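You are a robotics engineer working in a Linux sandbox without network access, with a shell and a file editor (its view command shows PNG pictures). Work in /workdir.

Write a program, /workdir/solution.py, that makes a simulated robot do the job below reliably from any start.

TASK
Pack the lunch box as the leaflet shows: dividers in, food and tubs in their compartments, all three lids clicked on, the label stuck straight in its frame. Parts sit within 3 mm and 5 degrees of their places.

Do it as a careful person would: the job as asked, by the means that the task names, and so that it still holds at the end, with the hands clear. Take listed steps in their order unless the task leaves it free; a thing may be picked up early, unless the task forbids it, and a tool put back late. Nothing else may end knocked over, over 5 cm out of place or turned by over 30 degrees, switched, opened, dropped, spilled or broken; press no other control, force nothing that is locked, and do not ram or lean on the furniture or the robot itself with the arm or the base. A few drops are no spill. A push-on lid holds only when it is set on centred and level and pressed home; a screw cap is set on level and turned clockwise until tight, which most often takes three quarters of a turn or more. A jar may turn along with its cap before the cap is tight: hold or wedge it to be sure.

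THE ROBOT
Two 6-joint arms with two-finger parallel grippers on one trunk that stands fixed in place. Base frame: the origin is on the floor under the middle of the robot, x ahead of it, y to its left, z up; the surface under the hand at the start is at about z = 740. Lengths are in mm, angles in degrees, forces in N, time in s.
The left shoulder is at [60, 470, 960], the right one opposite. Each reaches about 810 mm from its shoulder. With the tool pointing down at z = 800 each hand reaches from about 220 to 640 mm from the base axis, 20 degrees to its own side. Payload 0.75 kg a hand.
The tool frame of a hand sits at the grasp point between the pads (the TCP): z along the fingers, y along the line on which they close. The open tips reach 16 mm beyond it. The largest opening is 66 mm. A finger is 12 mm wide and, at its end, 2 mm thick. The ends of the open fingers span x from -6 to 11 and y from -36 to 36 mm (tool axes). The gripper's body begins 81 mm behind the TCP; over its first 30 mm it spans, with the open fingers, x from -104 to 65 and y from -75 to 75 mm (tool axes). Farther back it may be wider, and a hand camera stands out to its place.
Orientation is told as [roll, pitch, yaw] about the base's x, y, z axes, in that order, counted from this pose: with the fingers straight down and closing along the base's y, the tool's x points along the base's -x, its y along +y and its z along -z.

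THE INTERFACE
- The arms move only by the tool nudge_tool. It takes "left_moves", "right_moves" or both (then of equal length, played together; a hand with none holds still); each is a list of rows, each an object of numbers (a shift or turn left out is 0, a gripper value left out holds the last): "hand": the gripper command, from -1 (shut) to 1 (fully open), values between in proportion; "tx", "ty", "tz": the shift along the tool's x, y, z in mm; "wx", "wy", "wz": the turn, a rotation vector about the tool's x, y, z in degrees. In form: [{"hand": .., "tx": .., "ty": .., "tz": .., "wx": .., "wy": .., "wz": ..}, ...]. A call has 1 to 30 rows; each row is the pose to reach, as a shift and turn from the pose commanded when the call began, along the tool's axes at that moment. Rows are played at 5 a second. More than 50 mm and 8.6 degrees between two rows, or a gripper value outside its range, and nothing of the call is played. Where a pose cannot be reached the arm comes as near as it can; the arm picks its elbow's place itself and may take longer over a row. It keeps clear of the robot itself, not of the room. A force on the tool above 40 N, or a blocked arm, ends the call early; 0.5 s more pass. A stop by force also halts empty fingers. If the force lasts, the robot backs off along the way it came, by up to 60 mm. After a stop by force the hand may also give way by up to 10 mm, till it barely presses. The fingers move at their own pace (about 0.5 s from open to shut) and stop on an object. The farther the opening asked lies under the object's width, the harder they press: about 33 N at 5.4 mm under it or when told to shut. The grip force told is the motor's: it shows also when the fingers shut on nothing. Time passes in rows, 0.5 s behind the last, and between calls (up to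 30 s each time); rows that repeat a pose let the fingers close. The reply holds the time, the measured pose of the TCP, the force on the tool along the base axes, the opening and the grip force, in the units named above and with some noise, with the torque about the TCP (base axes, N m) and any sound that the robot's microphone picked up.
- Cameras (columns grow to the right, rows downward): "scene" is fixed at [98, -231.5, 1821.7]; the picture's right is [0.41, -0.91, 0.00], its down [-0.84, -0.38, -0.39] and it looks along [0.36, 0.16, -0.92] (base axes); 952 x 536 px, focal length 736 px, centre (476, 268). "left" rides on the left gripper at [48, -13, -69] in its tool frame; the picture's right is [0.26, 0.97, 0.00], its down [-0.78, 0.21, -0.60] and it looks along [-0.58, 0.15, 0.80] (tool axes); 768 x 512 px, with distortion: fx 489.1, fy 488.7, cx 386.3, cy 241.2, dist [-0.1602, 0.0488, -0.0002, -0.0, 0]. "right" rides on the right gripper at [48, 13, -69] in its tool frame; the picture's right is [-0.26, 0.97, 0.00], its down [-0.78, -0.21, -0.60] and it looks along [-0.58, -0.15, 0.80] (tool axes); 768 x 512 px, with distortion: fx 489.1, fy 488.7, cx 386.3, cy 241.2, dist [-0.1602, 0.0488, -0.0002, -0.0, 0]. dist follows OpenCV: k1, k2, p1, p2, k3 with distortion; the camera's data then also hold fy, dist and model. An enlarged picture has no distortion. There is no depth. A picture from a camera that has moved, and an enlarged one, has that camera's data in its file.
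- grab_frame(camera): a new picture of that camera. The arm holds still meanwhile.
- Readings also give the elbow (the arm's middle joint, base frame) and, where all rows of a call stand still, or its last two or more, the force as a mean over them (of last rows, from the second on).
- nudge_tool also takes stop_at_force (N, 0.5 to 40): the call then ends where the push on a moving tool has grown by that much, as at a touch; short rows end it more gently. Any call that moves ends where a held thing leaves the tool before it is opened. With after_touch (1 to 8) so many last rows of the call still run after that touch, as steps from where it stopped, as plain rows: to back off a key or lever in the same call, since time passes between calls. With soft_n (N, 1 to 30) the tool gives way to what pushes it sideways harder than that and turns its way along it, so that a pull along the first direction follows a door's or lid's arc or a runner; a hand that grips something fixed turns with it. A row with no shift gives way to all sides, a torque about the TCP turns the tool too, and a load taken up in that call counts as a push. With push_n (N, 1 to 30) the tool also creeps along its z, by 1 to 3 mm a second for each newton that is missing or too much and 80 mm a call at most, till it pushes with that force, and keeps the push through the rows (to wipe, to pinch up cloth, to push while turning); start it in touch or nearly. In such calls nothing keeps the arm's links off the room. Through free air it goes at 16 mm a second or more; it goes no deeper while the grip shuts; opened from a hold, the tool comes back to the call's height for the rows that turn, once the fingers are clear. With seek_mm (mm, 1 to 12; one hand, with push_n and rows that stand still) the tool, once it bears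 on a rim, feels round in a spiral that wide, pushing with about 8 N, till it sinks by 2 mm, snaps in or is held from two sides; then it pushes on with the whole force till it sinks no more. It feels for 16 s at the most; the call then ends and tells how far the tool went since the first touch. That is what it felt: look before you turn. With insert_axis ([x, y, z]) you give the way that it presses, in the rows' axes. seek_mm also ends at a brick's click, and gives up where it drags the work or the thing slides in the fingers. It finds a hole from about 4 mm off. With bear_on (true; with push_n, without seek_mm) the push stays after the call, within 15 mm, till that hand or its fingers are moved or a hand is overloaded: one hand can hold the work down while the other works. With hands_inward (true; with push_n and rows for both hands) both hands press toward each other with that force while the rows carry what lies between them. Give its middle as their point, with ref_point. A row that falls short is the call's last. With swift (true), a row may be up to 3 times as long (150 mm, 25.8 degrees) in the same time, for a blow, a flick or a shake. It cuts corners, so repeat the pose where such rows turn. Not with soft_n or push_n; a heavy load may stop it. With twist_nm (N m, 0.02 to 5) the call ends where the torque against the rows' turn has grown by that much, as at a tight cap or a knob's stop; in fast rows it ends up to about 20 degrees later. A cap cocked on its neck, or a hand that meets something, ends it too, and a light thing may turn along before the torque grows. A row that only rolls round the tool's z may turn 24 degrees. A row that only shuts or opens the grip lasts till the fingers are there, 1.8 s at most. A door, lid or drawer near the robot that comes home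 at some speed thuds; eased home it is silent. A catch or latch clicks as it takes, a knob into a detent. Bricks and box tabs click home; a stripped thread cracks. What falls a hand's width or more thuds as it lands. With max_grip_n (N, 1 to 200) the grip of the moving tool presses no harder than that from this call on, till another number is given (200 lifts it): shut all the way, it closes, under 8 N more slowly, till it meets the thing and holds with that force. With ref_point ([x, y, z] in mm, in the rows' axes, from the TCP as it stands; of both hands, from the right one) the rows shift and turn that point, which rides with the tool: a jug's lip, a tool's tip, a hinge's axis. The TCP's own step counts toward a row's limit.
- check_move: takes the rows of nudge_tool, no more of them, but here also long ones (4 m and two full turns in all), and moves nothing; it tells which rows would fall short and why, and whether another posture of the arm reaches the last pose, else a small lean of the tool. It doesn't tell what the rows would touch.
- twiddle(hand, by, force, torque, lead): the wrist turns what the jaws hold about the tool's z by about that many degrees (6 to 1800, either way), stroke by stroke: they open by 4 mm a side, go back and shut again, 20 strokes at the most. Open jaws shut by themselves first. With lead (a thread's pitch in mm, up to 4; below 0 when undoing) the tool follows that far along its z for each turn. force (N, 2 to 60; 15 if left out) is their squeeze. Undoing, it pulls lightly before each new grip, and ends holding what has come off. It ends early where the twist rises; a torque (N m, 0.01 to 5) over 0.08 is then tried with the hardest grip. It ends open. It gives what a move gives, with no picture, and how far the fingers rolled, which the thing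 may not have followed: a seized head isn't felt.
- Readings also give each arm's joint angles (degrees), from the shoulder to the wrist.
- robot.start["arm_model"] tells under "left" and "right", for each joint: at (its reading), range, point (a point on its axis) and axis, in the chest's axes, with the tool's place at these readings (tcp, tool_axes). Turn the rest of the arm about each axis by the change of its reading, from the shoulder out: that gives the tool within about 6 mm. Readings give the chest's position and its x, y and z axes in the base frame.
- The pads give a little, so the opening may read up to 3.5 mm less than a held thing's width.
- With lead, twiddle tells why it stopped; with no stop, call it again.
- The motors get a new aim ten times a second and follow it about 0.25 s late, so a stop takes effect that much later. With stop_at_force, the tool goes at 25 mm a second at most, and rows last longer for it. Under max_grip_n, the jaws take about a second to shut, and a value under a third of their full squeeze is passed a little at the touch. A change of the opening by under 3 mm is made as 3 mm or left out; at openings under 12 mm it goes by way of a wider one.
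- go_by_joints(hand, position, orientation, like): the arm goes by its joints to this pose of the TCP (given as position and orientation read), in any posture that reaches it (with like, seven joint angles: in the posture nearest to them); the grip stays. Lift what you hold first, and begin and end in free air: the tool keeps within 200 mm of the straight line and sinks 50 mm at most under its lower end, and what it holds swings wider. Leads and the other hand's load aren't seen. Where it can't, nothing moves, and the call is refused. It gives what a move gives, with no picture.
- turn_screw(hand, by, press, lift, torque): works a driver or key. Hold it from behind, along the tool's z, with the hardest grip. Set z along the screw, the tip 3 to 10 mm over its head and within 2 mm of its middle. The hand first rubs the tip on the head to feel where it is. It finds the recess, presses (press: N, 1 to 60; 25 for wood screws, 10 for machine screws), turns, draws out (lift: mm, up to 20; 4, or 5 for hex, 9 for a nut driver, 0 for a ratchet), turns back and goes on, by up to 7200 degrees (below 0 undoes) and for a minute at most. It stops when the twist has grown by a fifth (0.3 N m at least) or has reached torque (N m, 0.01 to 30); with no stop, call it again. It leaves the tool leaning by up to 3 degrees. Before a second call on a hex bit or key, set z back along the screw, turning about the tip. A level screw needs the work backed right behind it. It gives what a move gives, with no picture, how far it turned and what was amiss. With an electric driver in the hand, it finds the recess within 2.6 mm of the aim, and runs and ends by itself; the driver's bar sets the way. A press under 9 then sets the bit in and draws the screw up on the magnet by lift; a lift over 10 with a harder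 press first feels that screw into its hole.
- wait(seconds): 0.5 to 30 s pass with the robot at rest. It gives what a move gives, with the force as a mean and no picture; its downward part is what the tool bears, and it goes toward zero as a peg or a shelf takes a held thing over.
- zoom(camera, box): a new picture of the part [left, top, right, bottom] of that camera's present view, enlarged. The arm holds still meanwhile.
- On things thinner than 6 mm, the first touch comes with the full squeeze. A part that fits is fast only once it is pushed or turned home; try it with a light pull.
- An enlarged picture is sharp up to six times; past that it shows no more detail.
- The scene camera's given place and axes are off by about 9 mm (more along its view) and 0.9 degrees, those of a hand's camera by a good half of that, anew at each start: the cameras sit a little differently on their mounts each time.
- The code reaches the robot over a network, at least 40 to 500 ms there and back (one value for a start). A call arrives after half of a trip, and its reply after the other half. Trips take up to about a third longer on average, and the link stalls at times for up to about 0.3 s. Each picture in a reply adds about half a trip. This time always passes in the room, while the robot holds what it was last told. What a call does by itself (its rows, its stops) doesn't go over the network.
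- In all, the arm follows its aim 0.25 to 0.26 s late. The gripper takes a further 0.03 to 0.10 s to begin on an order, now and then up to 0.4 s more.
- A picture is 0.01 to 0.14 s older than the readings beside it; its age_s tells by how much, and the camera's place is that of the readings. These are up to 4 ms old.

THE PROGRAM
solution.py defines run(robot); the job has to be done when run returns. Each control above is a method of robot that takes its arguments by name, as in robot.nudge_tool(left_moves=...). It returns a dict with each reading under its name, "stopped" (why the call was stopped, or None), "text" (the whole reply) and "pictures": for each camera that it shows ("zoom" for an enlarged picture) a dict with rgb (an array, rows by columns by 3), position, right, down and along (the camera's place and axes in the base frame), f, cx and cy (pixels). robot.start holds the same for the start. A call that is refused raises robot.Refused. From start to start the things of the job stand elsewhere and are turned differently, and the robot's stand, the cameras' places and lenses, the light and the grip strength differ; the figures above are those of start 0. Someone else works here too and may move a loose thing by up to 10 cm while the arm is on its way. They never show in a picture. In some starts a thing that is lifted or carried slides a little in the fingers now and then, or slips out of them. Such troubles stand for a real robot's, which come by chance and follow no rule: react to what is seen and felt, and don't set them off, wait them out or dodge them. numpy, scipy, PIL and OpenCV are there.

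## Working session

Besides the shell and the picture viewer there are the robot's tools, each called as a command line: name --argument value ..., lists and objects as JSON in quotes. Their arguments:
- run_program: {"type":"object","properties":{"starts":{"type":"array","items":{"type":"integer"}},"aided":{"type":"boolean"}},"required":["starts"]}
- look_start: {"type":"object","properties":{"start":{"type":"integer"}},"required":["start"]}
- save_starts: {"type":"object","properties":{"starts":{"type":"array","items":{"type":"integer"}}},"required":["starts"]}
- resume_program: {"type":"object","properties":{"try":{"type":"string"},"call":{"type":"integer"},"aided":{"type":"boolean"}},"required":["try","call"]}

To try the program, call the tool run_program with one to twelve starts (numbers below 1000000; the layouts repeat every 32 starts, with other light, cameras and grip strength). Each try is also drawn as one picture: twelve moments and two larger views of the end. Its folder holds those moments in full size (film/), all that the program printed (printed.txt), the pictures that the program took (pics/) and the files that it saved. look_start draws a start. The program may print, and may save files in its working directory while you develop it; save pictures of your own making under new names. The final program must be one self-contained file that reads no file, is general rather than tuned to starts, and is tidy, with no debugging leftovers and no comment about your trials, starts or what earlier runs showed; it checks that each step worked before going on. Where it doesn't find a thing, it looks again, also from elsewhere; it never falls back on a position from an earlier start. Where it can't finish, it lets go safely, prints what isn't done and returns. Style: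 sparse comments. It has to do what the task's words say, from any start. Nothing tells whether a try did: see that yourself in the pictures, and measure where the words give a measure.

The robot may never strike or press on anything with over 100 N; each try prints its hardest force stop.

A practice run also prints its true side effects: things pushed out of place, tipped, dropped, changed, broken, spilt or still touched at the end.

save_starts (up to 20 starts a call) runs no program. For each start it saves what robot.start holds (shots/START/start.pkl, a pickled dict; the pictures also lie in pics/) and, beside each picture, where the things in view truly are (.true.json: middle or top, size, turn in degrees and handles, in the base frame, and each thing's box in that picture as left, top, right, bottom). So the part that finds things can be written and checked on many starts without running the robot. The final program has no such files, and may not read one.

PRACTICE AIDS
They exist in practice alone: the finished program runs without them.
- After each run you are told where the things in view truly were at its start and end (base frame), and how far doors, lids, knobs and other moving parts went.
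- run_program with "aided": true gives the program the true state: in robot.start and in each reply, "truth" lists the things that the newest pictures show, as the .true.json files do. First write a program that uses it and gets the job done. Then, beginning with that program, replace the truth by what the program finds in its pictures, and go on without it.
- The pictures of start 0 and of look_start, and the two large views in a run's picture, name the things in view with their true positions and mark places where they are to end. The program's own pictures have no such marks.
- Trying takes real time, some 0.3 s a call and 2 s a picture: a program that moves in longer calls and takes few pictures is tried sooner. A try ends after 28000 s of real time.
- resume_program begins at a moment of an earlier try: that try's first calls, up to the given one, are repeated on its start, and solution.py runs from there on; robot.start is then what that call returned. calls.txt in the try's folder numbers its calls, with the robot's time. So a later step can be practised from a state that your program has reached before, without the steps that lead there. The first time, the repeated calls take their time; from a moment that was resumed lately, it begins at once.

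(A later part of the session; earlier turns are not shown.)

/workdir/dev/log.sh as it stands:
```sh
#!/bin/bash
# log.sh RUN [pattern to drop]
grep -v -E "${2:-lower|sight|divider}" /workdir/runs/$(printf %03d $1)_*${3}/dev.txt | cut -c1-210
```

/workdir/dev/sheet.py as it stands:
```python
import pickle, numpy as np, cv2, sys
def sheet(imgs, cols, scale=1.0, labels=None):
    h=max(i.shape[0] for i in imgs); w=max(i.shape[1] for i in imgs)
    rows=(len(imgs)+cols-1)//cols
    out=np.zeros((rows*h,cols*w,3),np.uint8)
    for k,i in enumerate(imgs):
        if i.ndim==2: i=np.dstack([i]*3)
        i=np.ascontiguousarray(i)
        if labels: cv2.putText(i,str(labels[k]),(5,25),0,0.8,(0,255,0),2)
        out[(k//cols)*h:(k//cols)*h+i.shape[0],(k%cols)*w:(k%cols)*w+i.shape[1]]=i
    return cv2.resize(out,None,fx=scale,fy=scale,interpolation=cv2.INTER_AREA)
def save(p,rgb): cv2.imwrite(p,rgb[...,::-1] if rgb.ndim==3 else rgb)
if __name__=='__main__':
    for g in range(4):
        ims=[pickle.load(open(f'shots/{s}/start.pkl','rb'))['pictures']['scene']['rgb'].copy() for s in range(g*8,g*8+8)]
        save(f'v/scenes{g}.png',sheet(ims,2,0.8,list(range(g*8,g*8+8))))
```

```bash
cd /workdir && dev/log.sh 37 "sight|^\[[0-9]+\]       lower|lies|checkpoint" start8 | tail -n +4 | cut -c1-170 | awk '!s[substr($0,6,50)]++' | head -110
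```

```text
[57] box [ 366.65 -172.2   740.  ] -8.193723355666842 [([366.0, -174.0, 765.0], -8.0, 0)] [array([1.19, 1.01, 0.81]), array([1.14, 1.02, 0.85])] [1.11 1.   0.89]
[65] long divider right boxed cost 12.5 lean 20 [ 366.65 -172.2   744.  ] [ 24.74  65.4   36.48  14.88  71.14 110.  ] [35.45 45.07 77.72  9.31 72.92 38.19]
[67]    spot [-0.44 -0.    0.1 ]
[73]    grip [-0.51  0.35  1.55 -0.39 -0.02  0.41] width 2.2 force 33.1
[76]    in hand [ 0.21 -0.27 -0.48 -0.03  0.54  0.27] fit 1.00 vis 0.31 [ 367.31 -174.16  803.61] -8.6 0.2 [([366.0, -174.0, 765.0], -8.0, 0)]
[83]    release [-0.46 -0.17 -2.02 -0.1   0.22 -0.02] [-1.  -1.   6.5]
[87] short divider right boxed cost 5.7 lean 20 [ 327.09 -166.39  744.  ] [ 28.16  57.6   51.75  15.58  63.07 -69.57] [ 41.44  21.12 124.88  31.49  22.98 -71.88]
[89]    spot [-0.62 -0.    0.05]
[92]    grip [-0.42 -0.75 -2.43 -0.15  0.21 -0.03] width 1.9 force 32.7
[95]    in hand [ 0.38 -0.61 -0.36 -0.1   0.19  0.84] fit 0.82 vis 0.21 [ 330.05 -168.14  805.7 ] -99.1 0.8 [([329.0, -170.0, 826.0], -99.0, 1)]
[104]    release [ 1.28  1.16  0.35  0.31 -0.17  0.08] [-0.9 -0.6 10.7]
[108] short divider right boxed cost 3.0 lean 0 [ 407.66 -177.33  744.  ] [ 36.2   58.32  47.96  -4.55  73.81 -53.47] [ 39.9   33.2   97.92  -4.55  48.97 -41.8 ]
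[110]    spot [-0.16 -0.    0.08]
[115]    grip [ 0.84  1.1   1.36  0.09 -0.11 -0.02] width 1.9 force 32.9
[118]    in hand [ 4.28  2.11  3.85  0.11  3.26 -2.76] fit 0.24 vis 0.26 [ 406.12 -181.8   802.33] -95.0 3.3 [([408.0, -179.0, 827.0], -98.0, 1)]
[126]    release [-0.03 -0.06 -0.28 -0.07  0.06 -0.06] [-4.1 -2.2 10.3]
[131] croquette left relay cost 4.8 lean 0 [348. -32. 740.] [ 36.62  25.16 117.41   0.21  37.26 130.6 ] [ 60.5   62.47  43.44   0.21  73.92 -27.26]
[133]    spot [-2.01 -0.18  0.  ]
[136]    grip [-1.6   1.39 -0.98  0.08  0.35  0.15] width 43.0 force 8.2
[139]    release [ 0.67  0.88  0.39  0.33  0.21 -0.1 ] [0.  0.6 4.7]
[143] croquette right boxed cost 6.9 lean 0 [ 294.42 -118.51  744.  ] [ 58.56  48.72  70.68  -4.55  60.69 -31.05] [ 57.58  32.51 102.15  -4.55  45.43  66.12]
[145]    spot [0.46 0.84 0.  ]
[150]    grip [-0.17  0.44  2.45 -0.12 -0.48  0.26] width 42.7 force 4.2
[153]    in hand [-0.45  0.37 -0.71 -0.1   0.83  0.02] fit 0.85 vis 0.77 [ 295.64 -118.79  805.49] -8.4 0.8 [([295.0, -122.0, 821.0], -9.0, 1)]
[159]    release [-0.03 -0.22  1.27 -0.17  0.24  0.03] [-0.2  0.1  2.2]
[164] rib left relay cost 2.7 lean 0 [312. -30. 740.] [ 47.69  34.26  99.25   0.21  46.32 -39.99] [ 63.15  56.19  56.11   0.21  67.53 110.4 ]
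[166]    spot [-2.46 -0.95  0.  ]
[169]    grip [-1.53  0.53 -2.05  0.02  0.19 -0.37] width 36.0 force 5.4
[175]    release [ 0.7   0.5   0.82  0.17 -0.17  0.07] [  5.3 -10.3  -4.4]
[179] rib right boxed cost 0.5 lean 0 [ 373.53 -129.93  744.  ] [61.69 46.28 76.26 -4.55 57.55 17.07] [48.67 38.53 90.91 -4.55 50.65 57.16]
[181]    spot [0.05 1.01 0.  ]
[184]    grip [-0.19 -0.83 -1.64 -0.16  0.05  0.21] width 35.8 force 6.0
[187]    in hand [ 1.72  0.38 -2.75 -0.11 -6.74 -0.24] fit 0.90 vis 0.72 [ 371.49 -129.42  806.36] -7.9 6.4 [([371.0, -132.0, 818.0], -7.0, 1)]
[193]    release [-0.07 -0.15  1.82 -0.05 -0.05  0.13] [-2.3 -2.6  3.4]
[196] rib right boxed cost 3.5 lean 0 [ 373.51 -129.94  744.  ] [48.27 38.28 90.66 -4.55 51.15 56.38] [48.67 38.17 90.89 -4.55 51.03 57.16]
[198]    spot [-0.84  0.44  0.  ]
[206]    grip [-0.3   0.84  0.4   0.24 -0.41  0.27] width 36.0 force 6.4
[209]    in hand [ 1.03  0.44 -2.44 -0.12 -6.5  -0.2 ] fit 0.90 vis 0.74 [ 371.97 -129.73  805.29] -8.0 6.3 [([372.0, -133.0, 817.0], -8.0, 1)]
[214]    release [ 0.28  0.68  2.16  0.04 -0.24  0.23] [0.6 2.2 5. ]
[217] rib right boxed cost 3.5 lean 0 [ 373.39 -130.29  744.  ] [48.25 38.23 90.76 -4.55 51.1  56.46] [48.65 38.12 90.99 -4.55 50.98 57.2 ]
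[219]    spot [0.51 0.47 0.  ]
[226]    grip [ 0.71  0.46  1.53  0.19 -0.18  0.01] width 36.5 force 4.0
[229]    in hand [ 1.12  0.54 -2.15 -0.11 -0.26 -0.1 ] fit 0.87 vis 0.74 [ 372.3  -130.86  806.21] -7.9 0.3 [([371.0, -134.0, 818.0], -7.0, 0)]
[233]    release [ 0.52  0.33  2.16  0.08 -0.05  0.2 ] [-0.5 -0.8  3.9]
[237] chicken bite right boxed cost 7.3 lean 23 [ 436.37 -120.52  744.  ] [65.36 63.7  43.15 17.12 61.77 27.39] [37.68 38.95 93.65 25.08 34.68 23.51]
[240]    spot [0.71 0.88 0.  ]
[243]    grip [-0.35 -0.25 -2.9  -0.09  0.03  0.26] width 31.0 force 3.7
[246]    in hand [-1.93  0.68 -0.23  0.    0.    0.  ] fit 0.96 vis 0.62 [ 436.19 -120.1   802.43] -38.1 0.9 [([436.0, -122.0, 818.0], -117.0, 2)]
[251]    release [-0.32 -0.19  1.81  0.09 -0.08 -0.13] [ 2.4 -0.4  1.8]
[256] chicken bite left relay cost 1.0 lean 10 [318. -30. 740.] [ 45.4   15.26 138.17   0.08  16.4    2.77] [63.07 50.05 69.07 -0.44 50.72  5.68]
[258]    spot [-3.43  1.09  0.  ]
[261]    grip [-0.06 -0.06 -0.57 -0.29 -0.07  0.18] width 33.8 force 2.5
[264]    release [ 0.21  0.79  1.25  0.41 -0.01 -0.18] [-4.1  6.1  0.5]
[268] chicken bite right boxed cost 7.7 lean 25 [ 474.74 -126.1   744.01] [ 51.19  47.41  77.78  24.97  59.06 -37.69] [37.58 39.56 93.02 16.66 25.63 30.76]
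[270]    spot [ 0.67 -0.39  0.  ]
[273]    grip [ 0.22 -0.1  -1.98  0.   -0.2   0.31] width 32.6 force 2.9
[276]    in hand [-0.77  0.62  0.58 -0.   -0.    0.  ] fit 0.98 vis 0.68 [ 473.78 -127.04  799.57] -98.1 0.5 [([473.0, -129.0, 815.0], 172.0, 1)]
[280]    release [-0.47 -0.31  1.73 -0.22  0.04 -0.21] [-1.1 -1.4  2.1]
[285] chicken bite left relay cost 1.0 lean 10 [312. -30. 740.] [ 52.23  20.79 127.05   3.87  22.12  -8.79] [ 62.7   49.66  69.85   3.    50.58 -11.64]
[287]    spot [-3.11  1.19  0.  ]
[290]    grip [ 0.2  -0.77 -1.19 -0.27 -0.2  -0.38] width 33.1 force 4.9
[293]    release [ 0.14  1.45  0.25  0.56  0.19 -0.12] [-1.6  5.2 -1.4]
[297] chicken bite right boxed cost 0.4 lean 0 [ 450.23 -159.63  744.01] [ 61.91  45.84  77.16  -4.55  57.1  -42.61] [ 40.38  44.24  79.45  -4.55  56.39 -41.1 ]
[300]    spot [0.43 0.37 0.  ]
[305]    grip [-0.01 -0.68 -1.45  0.14 -0.19 -0.16] width 33.1 force 5.2
[308]    in hand [ 0.23 -0.02 -0.63 -0.    0.    0.  ] fit 0.98 vis 0.65 [ 448.16 -159.15  803.01] -38.5 0.7 [([448.0, -160.0, 817.0], -127.0, 1)]
[314]    release [ 0.45 -0.13  1.13  0.03  0.02  0.24] [1.1 1.2 2.4]
[318] rice roll right boxed cost 3.5 lean 0 [ 279.15 -224.36  743.99] [ 69.48  59.56  48.48  -4.55  72.06 -35.04] [ 50.2   21.52 124.55  -4.55  34.02 -31.3 ]
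[321]    spot [0.03 2.31 0.  ]
[326]    grip [ 1.65  1.15  4.49  0.45 -0.54  0.21] width 33.6 force 2.3
[329]    in hand [ 0.07 -0.18  0.51 -0.   -0.   -0.  ] fit 0.53 vis 0.64 [ 276.62 -223.35  805.38] -23.3 1.0 [([276.0, -227.0, 817.0], -112.0, 1)]
[334]    release [-0.17  0.03  1.68  0.04  0.14  0.11] [1.7 0.2 1.6]
[337] rice roll right boxed cost 4.8 lean 0 [ 279.15 -224.37  743.99] [ 49.85  20.8  124.94  -4.55  34.34 -31.64] [ 50.2   21.01 124.53  -4.55  34.54 -31.3 ]
[339]    spot [-0.69  1.58 -0.  ]
[343]    grip [-1.14 -1.12 -0.97 -0.28  0.24  0.17] width 32.6 force 7.7
[346]    in hand [-0.32 -0.01 -0.2  -0.   -0.    0.  ] fit 0.53 vis 0.59 [ 280.67 -223.38  803.82] -22.8 0.1 [([280.0, -226.0, 815.0], -111.0, 1)]
[353]    release [ 0.57  0.19  1.7   0.1  -0.02  0.06] [0.3 1.2 2. ]
[357] rice roll right boxed cost 6.1 lean 10 [ 284.6  -185.35  743.99] [ 60.97  59.71  48.11   1.13  63.76 -30.69] [ 50.46  21.73 124.03   7.83  26.48 -41.88]
[360]    spot [0.32 1.93 0.  ]
[373]    grip [-1.25 -0.94 -0.79 -0.16  0.4   0.14] width 32.4 force 4.7
[376]    in hand [-0.59 -0.64 -0.24 -0.   -0.    0.  ] fit 0.67 vis 0.61 [ 284.39 -183.69  806.76] -7.7 0.7 [([283.0, -188.0, 818.0], -97.0, 1)]
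[381]    release [-0.28 -0.4   1.06 -0.12  0.04  0.32] [-0.1 -0.4  2. ]
[384] rice roll right boxed cost 5.9 lean 0 [ 284.6  -185.35  743.99] [ 53.37  24.61 117.45  -4.56  37.99 -28.24] [ 53.61  24.94 116.79  -4.56  38.32 -28.  ]
[386]    spot [-0.51  1.75 -0.  ]
[391]    grip [-1.41 -2.69 -1.53 -0.1   0.18  0.12] width 30.5 force 13.4
[392]    mishap the fingers missed the rice roll
[393] rice roll right boxed cost 7.4 lean 0 [ 284.6  -185.35  743.99] [ 53.6   24.35 117.18  -4.56  38.52 -28.01] [ 53.61  24.55 116.77  -4.56  38.71 -28.  ]
[395]    spot [-0.51 -0.75 -0.  ]
[398]    grip [-0.65 -2.45 -2.4  -0.43  0.06  0.05] width 30.2 force 1.0
[400] rice roll right boxed cost 7.9 lean 0 [ 284.6  -185.35  743.99] [ 53.59  24.23 117.4   -4.56  38.41 -28.02] [ 53.61  24.54 116.77  -4.55  38.7  -28.  ]
[402]    spot [ 0.25  0.34 -0.  ]
[408]    grip [ 0.02 -0.18 -0.4  -0.23 -0.05  0.16] width 32.2 force 8.4
[411]    in hand [-1.75 -0.38  0.11 -0.   -0.    0.  ] fit 0.61 vis 0.61 [ 286.15 -183.71  803.96] -7.7 0.0 [([285.0, -187.0, 816.0], -97.0, 0)]
[417]    release [ 0.05  0.55  1.55 -0.3   0.1  -0.21] [-0.6 -1.7 -4.7]
[422] radish tub left relay cost 2.4 lean 10 [312. -30. 740.] [46.04 57.11 53.16  0.04 59.56  3.37] [63.65 48.68 70.08 -0.56 51.09  6.33]
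[424]    spot [0.09 0.4  0.  ]
[429]    grip [ 0.36 -1.73  0.99 -0.42 -0.23 -0.03] width 48.0 force 5.2
[432]    release [ 0.66  0.63  1.57  0.35 -0.29 -0.35] [-1.7  3.3 -1.4]
[436] radish tub right boxed cost 0.8 lean 0 [ 361.1  -216.19  744.  ] [61.84 45.6  75.82 -4.55 58.67  2.32] [ 41.76  28.29 109.06  -4.56  42.71   5.13]
[438]    spot [0.44 1.73 0.  ]
[443]    grip [ 0.71  0.42  1.54  0.43 -0.27 -0.1 ] width 47.8 force 7.6
[446]    in hand [-0.1   0.07 -1.95 -0.    0.    0.  ] fit 1.00 vis 0.70 [ 360.82 -215.24  807.54] -37.9 0.6 [([360.0, -217.0, 821.0], 26.0, 1)]
[451]    release [-0.28  0.15  1.41  0.24  0.18 -0.12] [-0.9  0.  -2.3]
[454] short divider right boxed cost 1.0 lean 0 [ 327.72 -168.09  744.  ] [ 48.34  24.27 111.4   -4.46  41.07 -33.56] [ 47.99  23.21 111.93  -4.43  40.31 -34.19]
[456]    spot [-0.62  0.14 -0.19]
[460]    grip [-0.7  -1.57 -2.12 -0.19  0.01 -0.02] width 1.9 force 33.5
[463]    in hand [ 0.08 -0.4  -0.25 -0.01  0.13  0.65] fit 0.67 vis 0.10 [ 338.61 -162.39  826.22] -97.9 0.0 [([337.0, -165.0, 846.0], -98.0, 4)]
[478]    mishap the right hand met something on its way down
[481]    in hand [ 0.26 -0.2  -0.68 -0.    0.57  0.25] fit 0.93 vis 0.09 [ 335.97 -168.69  818.81] -97.9 0.0 [([335.0, -172.0, 836.0], -98.0, 3)]
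[500]    in hand [ 2.31  0.64  0.29  0.04  5.09 -1.3 ] fit 0.68 vis 0.12 [ 336.77 -170.48  818.64] -96.4 0.0 [([336.0, -174.0, 831.0], -98.0, 15)]
```

```bash
cd /workdir && dev/log.sh 37 "sight|^\[[0-9]+\]       lower|lies|checkpoint" start31 | tail -n +4 | cut -c1-170 | awk '!s[substr($0,6,50)]++' | head -110
```

```text
[59] box [319.58 -40.94 740.  ] -91.06794301446045 [([313.0, -39.0, 765.0], -91.0, 0)] [array([1.02, 1.  , 0.97]), array([1.06, 1.  , 0.94])] [1.07 1.   0.93]
[67] long divider right boxed cost 14.4 lean 30 [319.58 -40.94 744.  ] None [ 49.42  29.78 112.76  53.34  23.9   93.16]
[69]    spot [-2.68 -0.08 -0.  ]
[72]    grip [ 0.22  0.16 -2.85  0.06 -0.19 -0.14] width 2.2 force 29.4
[75]    in hand [-1.74  1.1  -4.48 -0.1   0.33  0.35] fit 0.99 vis 0.31 [320.91 -45.7  806.87] -91.0 0.9 [([316.0, -43.0, 822.0], -91.0, 1)]
[82]    mishap the right hand met something on its way down
[85]    in hand [-0.23 -0.19  1.12 -0.13  0.23 -0.5 ] fit 0.98 vis 0.31 [318.23 -41.75 799.67] -90.6 0.2 [([315.0, -38.0, 765.0], -91.0, 0)]
[91]    release [ 1.68  2.7   3.76  1.06 -0.3   0.05] [-4.1 -5.2 16.9]
[95] short divider right boxed cost 11.3 lean 20 [324.71   2.15 744.  ] [ 31.99  61.24  44.01  16.53  66.16 -63.85] [ 71.97  44.62  77.76 -26.62  53.65  89.71]
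[97]    spot [-2.76 -0.07 -0.01]
[100]    grip [-1.12 -0.67 -4.7   0.03  0.38 -0.06] width 1.9 force 28.5
[103]    in hand [ 3.07 -0.44  2.64 -0.01  1.99  0.93] fit 0.68 vis 0.10 [325.2   -1.47 797.28] 177.6 0.9 [([318.0, 0.0, 818.0], 178.0, 1)]
[111]    release [ 0.56  1.25  3.23  0.25 -0.39 -0.01] [-5.3 -9.7 14.8]
[116] short divider right boxed cost 5.3 lean 10 [321.09 -78.84 744.  ] [ 36.46  55.74  53.43   6.49  65.61 124.13] [52.01 44.12 76.96  5.97 65.44 51.91]
[118]    spot [-1.68 -0.03 -0.01]
[121]    grip [-0.31 -1.17 -2.74 -0.11  0.57  0.02] width 1.9 force 28.8
[124]    in hand [-1.18  0.37 -0.99  0.2   0.57  0.35] fit 1.00 vis 0.30 [324.71 -81.97 802.58] -1.9 0.9 [([320.0, -80.0, 821.0], -2.0, 1)]
[132]    release [ 0.27  0.92  1.84  0.09  0.11 -0.07] [ 0.2  0.2 13.8]
[136] croquette left boxed cost 6.3 lean 0 [369.33  40.88 744.  ] [ 20.92  12.93 140.28  -0.44  28.43 -65.94] [ 54.6   49.18  68.4   -0.44  64.05 -40.24]
[138]    spot [-1.12  3.54  0.  ]
[141]    grip [-1.29  0.44 -2.14  0.24  0.21  0.46] width 43.7 force 3.4
[144]    in hand [-1.96  0.73  1.17 -0.17 -1.14 -0.04] fit 0.91 vis 0.74 [370.32  43.59 792.93] -91.6 0.4 [([364.0, 44.0, 809.0], -91.0, 1)]
[153]    release [-0.19 -0.12  1.19 -0.19  0.05  0.22] [ 4.1 -7.3 -2.4]
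[157] croquette left boxed cost 16.9 lean 0 [369.57  40.83 744.  ] [ 54.69  49.41  67.42  -0.44  64.8  -39.83] [ 54.59  48.96  68.31  -0.44  64.36 -40.32]
[159]    spot [0.46 2.31 0.  ]
[165]    grip [ 1.28 -1.55  1.93 -0.13 -0.35 -0.49] width 41.9 force 7.6
[168]    in hand [-2.08  0.57  0.82 -0.19  0.11 -0.05] fit 0.95 vis 0.71 [370.06  42.95 801.31] -91.6 0.5 [([363.0, 43.0, 818.0], -91.0, 1)]
[177]    release [ 0.44  0.04  2.44  0.31  0.   -0.14] [-5.4  8.5  0.9]
[181] rib left boxed cost 4.6 lean 10 [368.41 -39.17 744.  ] [ 31.75  17.62 133.32  19.13  25.54 -71.29] [ 57.13  57.91  52.05   6.06  63.61 -40.75]
[183]    mishap the rib isn't where it was
[186] rib left boxed cost 7.2 lean 10 [368.41 -39.17 744.  ] [ 26.48  11.12 145.03  24.81  21.55 -82.19] [ 57.13  57.62  52.03   6.04  63.92 -40.71]
[188]    spot [-3.24 -0.43  0.  ]
[193]    grip [-1.49  1.5  -0.78  0.29  0.2  -0.09] width 36.0 force 5.2
[196]    in hand [ 1.53  0.19 -1.35 -0.09 -6.59  0.33] fit 0.80 vis 0.75 [370.36 -31.02 793.5 ] -92.1 5.4 [([364.0, -31.0, 806.0], -91.0, 1)]
[205]    release [-0.64 -0.2   0.94 -0.    0.11  0.24] [  7.6 -12.7  -3.1]
[209] rib right boxed cost 7.2 lean 0 [368.4  -39.17 744.  ] [ 56.14  49.57  67.69  -2.7   62.78 -31.34] [ 56.42  49.6   67.64  -2.69  62.81 -29.3 ]
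[211]    spot [-2.37 -5.   -0.  ]
[218]    grip [ 1.41  1.6   3.01  0.37 -0.53  0.16] width 36.0 force 5.0
[221]    in hand [-1.87  0.12 -2.18 -0.13  0.21  0.22] fit 0.62 vis 0.75 [368.69 -37.72 804.28] -92.3 0.1 [([363.0, -34.0, 817.0], -92.0, 0)]
[227]    release [ 0.03 -0.08  1.58  0.17  0.23 -0.03] [3.8 8.  1.7]
[233] chicken bite left relay cost 5.0 lean 12 [482.  26. 740.] [ 43.23  16.17 136.49  26.24  28.73 -13.9 ] [44.3  60.79 47.17  6.53 63.51 53.27]
[235]    spot [-2.27  1.5   0.  ]
[238]    grip [-1.03  0.33 -0.19  0.   -0.2  -0.43] width 33.5 force 4.4
[251]    release [ 0.27  0.52 -0.04  0.31 -0.31  0.15] [-5.2  4.5 -1.4]
[255] chicken bite right boxed cost 10.6 lean 25 [ 384.82 -100.77  743.99] [ 48.47  60.29  50.97  10.4   46.28 -93.5 ] [ 56.21  34.17 103.84 -36.5   24.16  -2.5 ]
[258]    spot [ 0.24 -2.62  0.  ]
[266]    grip [ 3.72  0.27  8.93  0.43 -1.06 -0.13] width 19.5 force 0.7
[267]    mishap the fingers missed the chicken bite
[271] chicken bite right boxed cost 9.7 lean 25 [ 384.82 -100.77  743.99] [ 53.19  63.44  44.55  -9.59  47.77 -47.91] [ 56.21  34.17 103.84 -36.5   24.16  -2.5 ]
[274]    spot [-0.28 -2.46  0.  ]
[277]    grip [-1.05  0.24 -2.55 -0.25  0.07 -0.11] width 32.9 force 3.6
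[280]    in hand [-1.19 -1.27  1.    0.    0.   -0.  ] fit 0.90 vis 0.70 [ 386.44 -100.02  803.34] -16.6 0.4 [([382.0, -98.0, 819.0], -56.0, 2)]
[286]    release [ 0.18  0.63  1.04  0.25 -0.09 -0.29] [-0.7  0.   2. ]
[292] chicken bite left boxed cost 21.1 lean 30 [ 383.5  -139.74  743.99] [ 42.75  26.46 123.07  -0.68  62.22 125.56] None
[294]    spot [-0.23 -1.7   0.  ]
[298]    grip [ 0.8  -0.88 -0.24 -0.33 -0.06 -0.06] width 32.2 force 3.3
[302]    in hand [-1.54  0.99  1.11 -0.    0.    0.  ] fit 1.02 vis 0.67 [ 388.17 -137.    791.31] 178.4 1.4 [([383.0, -138.0, 805.0], 95.0, 1)]
[309]    release [-0.07  0.13  2.41  0.07 -0.06  0.17] [-5.4 15.1  2.2]
[314] chicken bite right boxed cost 14.7 lean 23 [ 383.5  -139.75  743.99] [ 55.81  33.34 104.86 -38.73  33.8   -0.86] [ 56.15  33.5  104.51 -38.59  34.08  -0.71]
[316]    spot [-1.57  2.16 -0.  ]
[319]    grip [ 0.38 -0.02 -0.52  0.17  0.16 -0.11] width 31.9 force 4.8
[322]    in hand [ 1.77 -0.78  0.16  0.   -0.    0.  ] fit 0.85 vis 0.71 [ 385.17 -141.83  802.64] 178.3 0.1 [([382.0, -140.0, 816.0], 95.0, 0)]
[329]    release [ 0.01  0.61  1.02  0.27 -0.06  0.84] [ 3.   4.7 -3.9]
[334] chicken bite right boxed cost 18.1 lean 23 [ 383.48 -140.26  743.99] [ 55.81  33.69 104.12 -38.39  34.11  -1.27] [ 56.11  33.45 104.62 -38.64  34.01  -0.7 ]
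[336]    spot [-2.37  1.87  0.  ]
[342]    grip [ 0.88 -0.36 -0.97 -0.07 -0.22  0.18] width 32.2 force 3.4
[345]    in hand [ 1.81 -0.86 -0.01  0.   -0.    0.  ] fit 0.85 vis 0.70 [ 384.45 -142.39  803.99] 178.3 0.1 [([381.0, -140.0, 818.0], 96.0, 1)]
[350]    release [ 0.06 -0.23  1.72 -0.15 -0.01  0.06] [-0.1  0.7  2.4]
[355] chicken bite right boxed cost 18.5 lean 23 [ 384.37 -140.23  743.99] [ 55.64  33.69 104.13 -38.37  33.97  -1.59] [ 55.99  33.49 104.54 -38.58  33.94  -1.03]
[357]    spot [-1.85  2.15 -0.  ]
[363]    grip [-0.27  1.04 -1.36 -0.23 -0.01  0.42] width 32.2 force 3.0
[366]    in hand [-1.72 -0.47 -1.55  0.    0.   -0.  ] fit 0.81 vis 0.67 [ 385.31 -137.8   806.45] 178.3 0.2 [([383.0, -135.0, 819.0], 97.0, 1)]
[374]    release [-0.42  0.22  1.43  0.02  0.16 -0.36] [-1.6 -1.8 -0.1]
[379] chicken bite right boxed cost 21.2 lean 23 [ 391.63 -138.07  744.  ] [ 54.84  34.32 102.82 -37.58  33.64  -4.57] [ 55.21  34.03 103.43 -37.89  33.53  -3.87]
[381]    spot [-2.1   1.68 -0.  ]
[388]    grip [ 0.53 -0.28 -1.01 -0.04  0.15 -0.13] width 31.9 force 4.4
[391]    in hand [-0.39 -0.42 -1.1   0.    0.   -0.  ] fit 0.81 vis 0.66 [ 392.76 -136.66  804.69] 179.6 0.3 [([391.0, -134.0, 817.0], 97.0, 0)]
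[397]    release [ 0.58  0.22  1.53  0.17 -0.08  0.03] [ 3.1  2.9 -0.3]
[402] chicken bite right boxed cost 22.3 lean 23 [ 394.8 -136.3  744. ] [ 54.55  34.76 101.91 -37.06  33.69  -5.98] [ 54.93  34.35 102.75 -37.48  33.48  -5.14]
[404]    spot [-1.99  1.9  -0.  ]
[408]    mishap the right hand met something on its way down
[410] chicken bite right boxed cost 15.0 lean 23 [ 394.8 -136.3  744. ] [ 54.92  34.8  101.83 -37.07  33.86  -5.65] [ 54.93  34.35 102.75 -37.48  33.48  -5.14]
[412]    mishap the chicken bite isn't where it was
[415] chicken bite right boxed cost 12.8 lean 23 [ 394.8 -136.3  744. ] [ 39.99  54.42  61.59  11.4   82.73 128.12] [ 54.93  34.35 102.75 -37.49  33.47  -5.13]
[417]    spot [0.16 1.07 0.  ]
[424]    grip [ 4.45  2.6   9.02  0.88 -1.13 -0.14] width 22.0 force 3.1
[427] chicken bite right boxed cost 12.5 lean 23 [ 394.8 -136.3  744. ] [ 40.07  54.59  61.24  11.42  82.88 128.24] [ 54.93  34.35 102.75 -37.49  33.47  -5.13]
[429]    spot [-4.46 -2.28  0.  ]
[435]    grip [ 1.18  1.1   3.42  0.21 -0.21 -0.01] width 31.9 force 6.7
[437]    mishap the chicken bite slipped out
[440] chicken bite right boxed cost 17.6 lean 23 [ 394.8 -136.3  744. ] [ 54.96  34.95 101.5  -36.98  34.14  -5.44] [ 54.93  34.35 102.75 -37.49  33.47  -5.13]
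[442]    spot [-1.5   1.96  0.  ]
[447] chicken bite right boxed cost 11.8 lean 23 [ 394.8 -136.3  744. ] [ 55.28  35.04 101.32 -36.94  34.34  -5.21] [ 54.93  34.35 102.75 -37.49  33.47  -5.13]
[449]    spot [-0.63  0.74 -0.  ]
[454] chicken bite right boxed cost 10.0 lean 23 [ 394.8 -136.3  744. ] [ 55.4   35.07 101.26 -36.93  34.41  -5.11] [ 54.93  34.35 102.75 -37.49  33.47  -5.13]
FAILED the chicken bite isn't in its place
Traceback (most recent call last):
  File "solution.py", line 2045, in run
    c.pack(contents)
    ~~~~~~^^^^^^^^^^
  File "solution.py", line 1723, in pack
    self.fetch(amiss[0])
    ~~~~~~~~~~^^^^^^^^^^
  File "solution.py", line 1686, in fetch
    raise Failed("the %s isn't in its place" % thing.kind.name)
<run_path>.Failed: the chicken bite isn't in its place
real 1060 s, cpu 199 s, sim 1046.6
```

View /workdir/v/a.png

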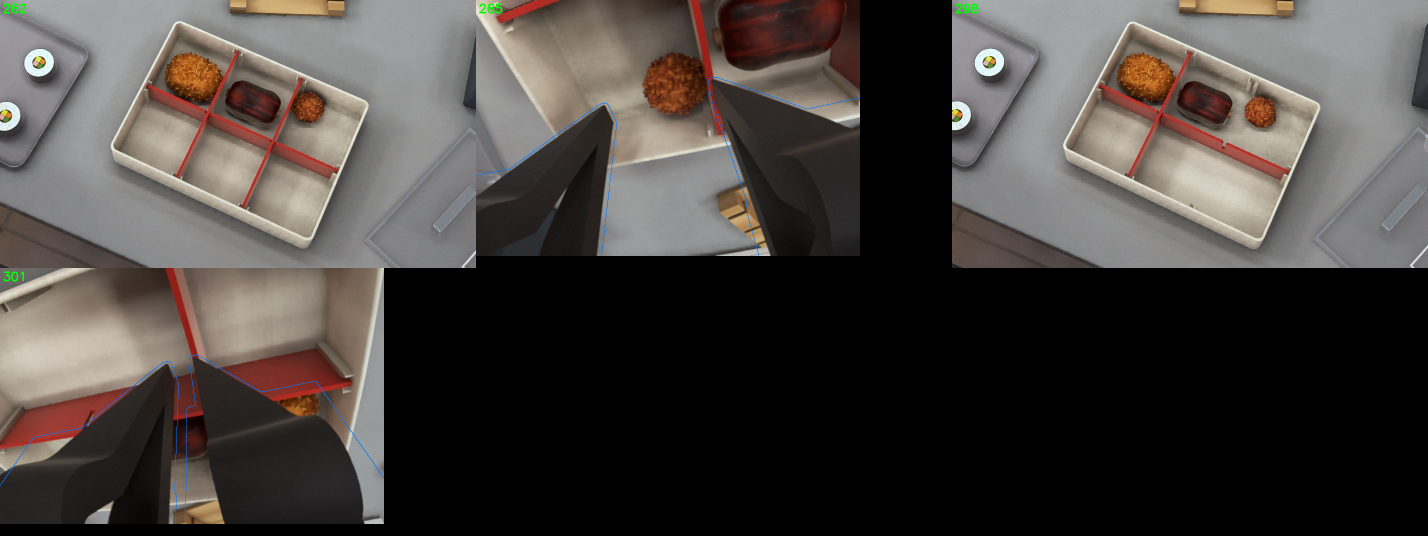

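```bash
cd /workdir && cat dev/lib.py; cat dev/calls.py; python3 dev/calls.py 037_start0 263 275 | cut -c1-260; grep -E "lies" runs/037_start31/dev.txt | cut -c1-170 | grep -E "chicken|croq|rib" | awk '!s[substr($0,6,40)]++' | tail -40
```

```text
import sys, glob, pickle, os, json
sys.path.insert(0,'/workdir/dev')
exec(''.join(open(f).read() for f in sorted(glob.glob('/workdir/src/*.py'))), globals())
from sheet import sheet, save
np.set_printoptions(precision=2, suppress=True, linewidth=200)
def start(s): return pickle.load(open(f'/workdir/shots/{s}/start.pkl','rb'))
def truth(s):
    seen={}
    for c in ('scene','left','right'):
        for t in json.load(open(f'/workdir/shots/{s}/pics/000_{c}.true.json'))['things']: seen[(t['name'],tuple(t['centre']))]=t
    return list(seen.values())
def rundir(n):
    return sorted(glob.glob(f'/workdir/runs/{int(n):03d}_*'))[0] if str(n).isdigit() else sorted(glob.glob(f'/workdir/runs/{n}*'))[0]
def load(n):
    d=rundir(n); f=open(d+'/log.pkl','rb'); L=[]
    while True:
        try: L.append(pickle.load(f))
        except EOFError: break
    files=sorted(glob.glob(d+'/pics/*.png'),key=lambda s:int(os.path.basename(s).split('_')[0])); by={}
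    for x in files: by.setdefault(x.split('_')[-1][:-4],[]).append(x)
    for name,kw,r in L:
        for c,p in r['pictures'].items(): p['file']=by[c].pop(0)
    return L
def rgb(p):
    p=dict(p); p['rgb']=cv2.imread(p['file'])[...,::-1].copy(); return p
class Done(BaseException): pass
class Replay:
    class Refused(Exception): pass
    def __init__(s,n):
        s.L=load(n); s.n=0; s.start=s.get(0)
    def get(s,i):
        r=dict(s.L[i][2]); r['pictures']={c:rgb(p) for c,p in r['pictures'].items()}; return r
    def __getattr__(s,name):
        def call(**kw):
            s.n+=1
            if s.n>=len(s.L) or s.L[s.n][0]!=name: raise Done(f'diverged at {s.n} {name}')
            return s.get(s.n)
        return call
class Still:
    def __init__(s,st): s.start=st
def draw(view,P,col=(0,255,0),im=None,r=1):
    im=np.clip(view.rgb,0,255).astype(np.uint8) if im is None else im
    for u in view.project(np.reshape(P,(-1,3))):
        if np.abs(u).max()<5000: cv2.circle(im,tuple(np.round(u*16).astype(int).tolist()),int(16*r),col,-1,cv2.LINE_AA,4)
    return im

def true_scene(s):
    st=start(s); p=st['pictures']['scene']; v=View(p,told_pose(p))
    ts=[t for t in json.load(open(f'/workdir/shots/{s}/pics/000_scene.true.json'))['things'] if 'box' in t and max(t['size'])<75]
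    X=np.array([t['centre'] for t in ts]); uv=np.array([[(t['box'][0]+t['box'][2])/2,(t['box'][1]+t['box'][3])/2] for t in ts])
    x=solve(lambda y:(v.project(X,v.pose.nudged(y))-uv).ravel()/0.6,np.zeros(6),[9,9,12,1,1,1],scale=2.0,rounds=8)[0]
    return v.pose.nudged(x)

def dbg(*a): print(*a)
def checkpoint(s): pass
def truth_of(*a): return ''
def pic(n,call):
    f=glob.glob(rundir(n)+'/pics/%03d_*.png'%call)[0]; p=json.load(open(f[:-3]+'json')) if os.path.exists(f[:-3]+'json') else {}
    return f
def views(n):
    L=load(n); f=open(rundir(n)+'/views.pkl','rb'); out={}; src=open(rundir(n)+'/solution.py').read()
    first=int(src.split('\n_CALL=')[1].split()[0]) if '\n_CALL=' in src else 0
    class Lazy(dict):
        def __getitem__(s,k):
            c,p,R,h,w=dict.__getitem__(s,k); r=L[c-first][2]; v=View(rgb(list(r['pictures'].values())[0]),Pose(p,R),w)
            v.hidden=np.unpackbits(h)[:v.hidden.size].reshape(v.hidden.shape).astype(bool); v.truth=r.get('truth'); v.name=list(r['pictures'])[0]+str(L[c-first][1].get('camera')); return v
    out=Lazy()
    while True:
        try: e=pickle.load(f); out[e[0]]=e
        except EOFError: return out
def state(n,call,robot=None):
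    class U(pickle.Unpickler):
        def persistent_load(s,i): return robot if i in('robot','reply') else globals()[i[2:]] if i[0]=='g' else np.zeros(eval(i[2:]),np.uint8)
    return U(open(rundir(n)+'/cp_%d.pkl'%call,'rb')).load()
def overlay(v,items=(),dim=True):
    im=np.clip(v.rgb,0,255).astype(np.uint8)
    if dim: im[cv2.morphologyEx(v.hidden.view(np.uint8),cv2.MORPH_GRADIENT,np.ones((2,2)))>0]=(0,120,255)
    for k,P in items: draw(v,P(k.outline(P,v.pose.p)[0]),im=im,r=0.8)
    return im
def edgeview(v,k,P,mm=3,crop=None,scale=1):
    """outline (green) and found edges (red)"""
    sc=v.pixels_per_mm(P.p); img=cv2.GaussianBlur(k.image(v.rgb,v.brightness),(0,0),max(0.5,0.2*k.rough*sc))
    o=placed(P,k.outline(P,v.pose.p)); ok,uv,nrm,vis=v.edges(img,o,max(2,round(mm*sc)),0.3/max(1,0.25*k.rough*sc))
    pu=v.project(o[0]); lo=np.maximum(pu.min(0)-20,0).astype(int); hi=np.minimum(pu.max(0)+20,v.size).astype(int)
    im=overlay(v)[lo[1]:hi[1],lo[0]:hi[0]]; scale=crop/max(im.shape[:2]) if crop else scale
    im=cv2.resize(im,None,fx=scale,fy=scale,interpolation=cv2.INTER_CUBIC)
    for pts,col in ((pu,(0,255,0)),(uv[ok],(0,0,255))):
        for u in pts: cv2.circle(im,tuple(np.round(((u-lo+0.5)*scale-0.5)*16).astype(int).tolist()),20,col,-1,cv2.LINE_AA,4)
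    return im
exec(open('/workdir/dev/lib.py').read())
# calls.py run first last [word]
n=sys.argv[1]; L=load(n); src=open(rundir(n)+'/solution.py').read()
first=int(src.split('\n_CALL=')[1].split()[0]) if '\n_CALL=' in src else 0
for i in range(int(sys.argv[2]),int(sys.argv[3])+1):
    name,kw,r=L[i-first]
    if name=='nudge_tool':
        s='left' if 'left_moves' in kw else 'right'; rows=kw[s+'_moves']; last=rows[-1]
        print(i,r['time_s'],s,len(rows),np.array([last.get(k,0) for k in('tx','ty','tz','wx','wy','wz')]),r[s+'_position'],r[s+'_orientation'],'F',r[s+'_ft_force'],'w',r[s+'_width'],r[s+'_finger_force'],r['stopped'] or '',[l for l in r['text'].split('\n') if 'heard' in l] or '')
    else: print(i,name,kw.get('camera'),[(t['name'][:12],t['centre'],t['yaw'],t['tilt']) for t in r.get('truth',[]) if len(sys.argv)>4 and any(w in t['name'] for w in sys.argv[4:])])
263 zoom scene []
264 573.7 right 20 [-107.69  351.91  263.8     1.45   -1.48   -9.82] [477.9, -215.6, 809.9] [-0.3, -1.9, -5.9] F [1.2, 0.0, 1.1] w 46.5 0.0  
265 grab_frame right []
266 575.4 right 2 [-18.85   3.11  -1.24  -0.77  -0.43   0.18] [490.7, -212.6, 808.7] [-0.1, -1.9, -5.8] F [-7.2, -3.6, 0.5] w 46.5 0.0  
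267 578.1 right 9 [ 6.63 -2.49 46.    0.24  0.51 -0.27] [489.9, -212.7, 766.9] [0.3, -1.8, -5.6] F [1.0, 0.3, 2.2] w 46.5 0.0  
268 583.9 right 1 [0. 0. 0. 0. 0. 0.] [489.4, -212.9, 765.5] [0.2, -1.7, -5.6] F [-0.7, -0.7, 3.2] w 35.8 5.0  
269 588.9 right 21 [215.95 161.36 -24.04  -0.34  -0.51 -33.51] [292.3, -34.2, 782.8] [-1.0, -2.4, 27.8] F [1.2, 0.9, 1.6] w 35.6 4.0  
270 590.7 right 5 [-4.07  6.77 17.27 -1.34 -0.47  0.35] [292.4, -30.0, 766.4] [-0.3, -2.5, 27.5] F [-3.1, -6.3, 5.9] w 35.8 5.1  
271 591.7 right 1 [ 3.39 -3.26  3.8   0.32  0.99  0.69] [292.4, -29.8, 765.5] [0.1, -2.2, 27.1] F [-0.6, -0.9, 5.4] w 36.0 6.0  
272 592.8 right 1 [ 2.66 -1.02  2.74  0.48  0.21 -0.57] [292.5, -30.1, 763.9] [0.1, -2.2, 27.3] F [1.8, 2.2, 5.5] w 36.3 6.1  
273 594.0 right 1 [0. 0. 0. 0. 0. 0.] [290.8, -33.2, 759.3] [-0.3, -1.6, 27.3] F [-0.8, -1.0, 2.7] w 54.0 0.1  ['heard: thud, thud']
274 600.8 right 30 [ 230.01 -437.93 -310.14   -0.66    1.36   42.35] [281.1, -527.1, 1062.2] [1.4, 0.7, -14.5] F [4.6, -0.7, 2.8] w 54.0 0.0  
275 601.8 right 1 [ 1.57 -1.45 -0.35 -0.01  0.01  0.2 ] [279.2, -528.1, 1062.5] [1.4, 0.7, -14.8] F [4.0, -0.1, 2.2] w 54.0 0.1  
[156]    lies croquette True [2.37 0.58] 0.4 ('true', array([1.7, 0.8, 0.1]), 1, 0)
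[180]    lies croquette True [1.43 0.76] 0.2 ('true', array([0.4, 1.3, 0.1]), 1, 0)
[209]    lies croquette True [1.31 0.79] 0.4 ('true', array([0.4, 1.3, 0.1]), 1, 0)
[209]    lies rib True [1.5  2.15] 1.8 ('true', array([2.5, 0.1, 0.1]), 1, 0)
[231]    lies croquette True [1.27 0.8 ] 0.5 ('true', array([0.4, 1.3, 0.1]), 1, 0)
[231]    lies rib True [-0.4   2.01] -1.5 ('true', array([-1.5,  1. ,  0.1]), 0, 0)
[290]    lies croquette True [1.31 0.8 ] 0.3 ('true', array([0.4, 1.3, 0.1]), 1, 0)
[290]    lies rib True [-0.54  1.9 ] -1.3 ('true', array([-1.5,  1. ,  0.1]), 0, 0)
[290]    lies chicken bite True [-0.35  2.16] 75.0 ('true', array([-1.1,  2.6,  0.1]), 35, 0)
[313]    lies croquette True [1.34 0.81] 0.4 ('true', array([0.4, 1.3, 0.1]), 1, 0)
[313]    lies rib True [-0.46  2.  ] -1.4 ('true', array([-1.5,  1. ,  0.1]), 0, 0)
[313]    lies chicken bite True [-0.43  2.14] 75.0 ('true', array([-1.1,  2.6,  0.1]), 35, 0)
[313]    lies chicken bite True [2.5  1.31] 90.0 ('true', array([1.9, 2. , 0.1]), 7, 0)
[333]    lies croquette True [1.31 0.8 ] 0.6 ('true', array([1.5, 1.4, 0.1]), 1, 0)
[333]    lies rib True [-0.27  1.91] -1.3 ('true', array([-1.5,  1. ,  0.1]), 0, 0)
[333]    lies chicken bite True [-0.17  2.19] 75.0 ('true', array([-0.1,  2.6,  0.1]), 35, 0)
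[333]    lies chicken bite True [-0.4   2.88] 90.0 ('true', array([-0.2,  3.9,  0.1]), 8, 0)
[354]    lies croquette True [1.32 0.76] 0.5 ('true', array([1.6, 0.6, 0.1]), 1, 0)
[354]    lies rib True [-0.26  2.  ] -1.4 ('true', array([-1.4,  1. ,  0.1]), 0, 0)
[354]    lies chicken bite True [-0.23  2.12] 75.0 ('true', array([0.1, 2.4, 0.1]), 35, 0)
[354]    lies chicken bite True [0.15 2.97] 90.0 ('true', array([0. , 3.6, 0.1]), 8, 0)
[378]    lies croquette True [1.55 0.3 ] -0.6 ('true', array([ 0.8, -0.4,  0.1]), 0, 0)
[378]    lies rib True [-0.31  1.53] -1.5 ('true', array([-2.2, -0. ,  0.1]), 0, 0)
[378]    lies chicken bite True [-0.38  1.51] 75.0 ('true', array([-1.3,  0.8,  0.1]), 35, 0)
[378]    lies chicken bite True [-0.27  3.52] 90.0 ('true', array([-1.3,  4. ,  0.1]), 8, 0)
[401]    lies croquette True [1.44 0.25] -0.9 ('true', array([0.2, 0.5, 0.1]), 1, 0)
[401]    lies rib True [-0.24  1.66] -1.6 ('true', array([-1.8,  0. ,  0.1]), 1, 0)
[401]    lies chicken bite True [-0.51  1.5 ] 75.0 ('true', array([-1.6,  1.2,  0.1]), 35, 0)
[401]    lies chicken bite True [-0.81  4.16] 90.0 ('true', array([-1.6,  4.9,  0.1]), 8, 0)
```

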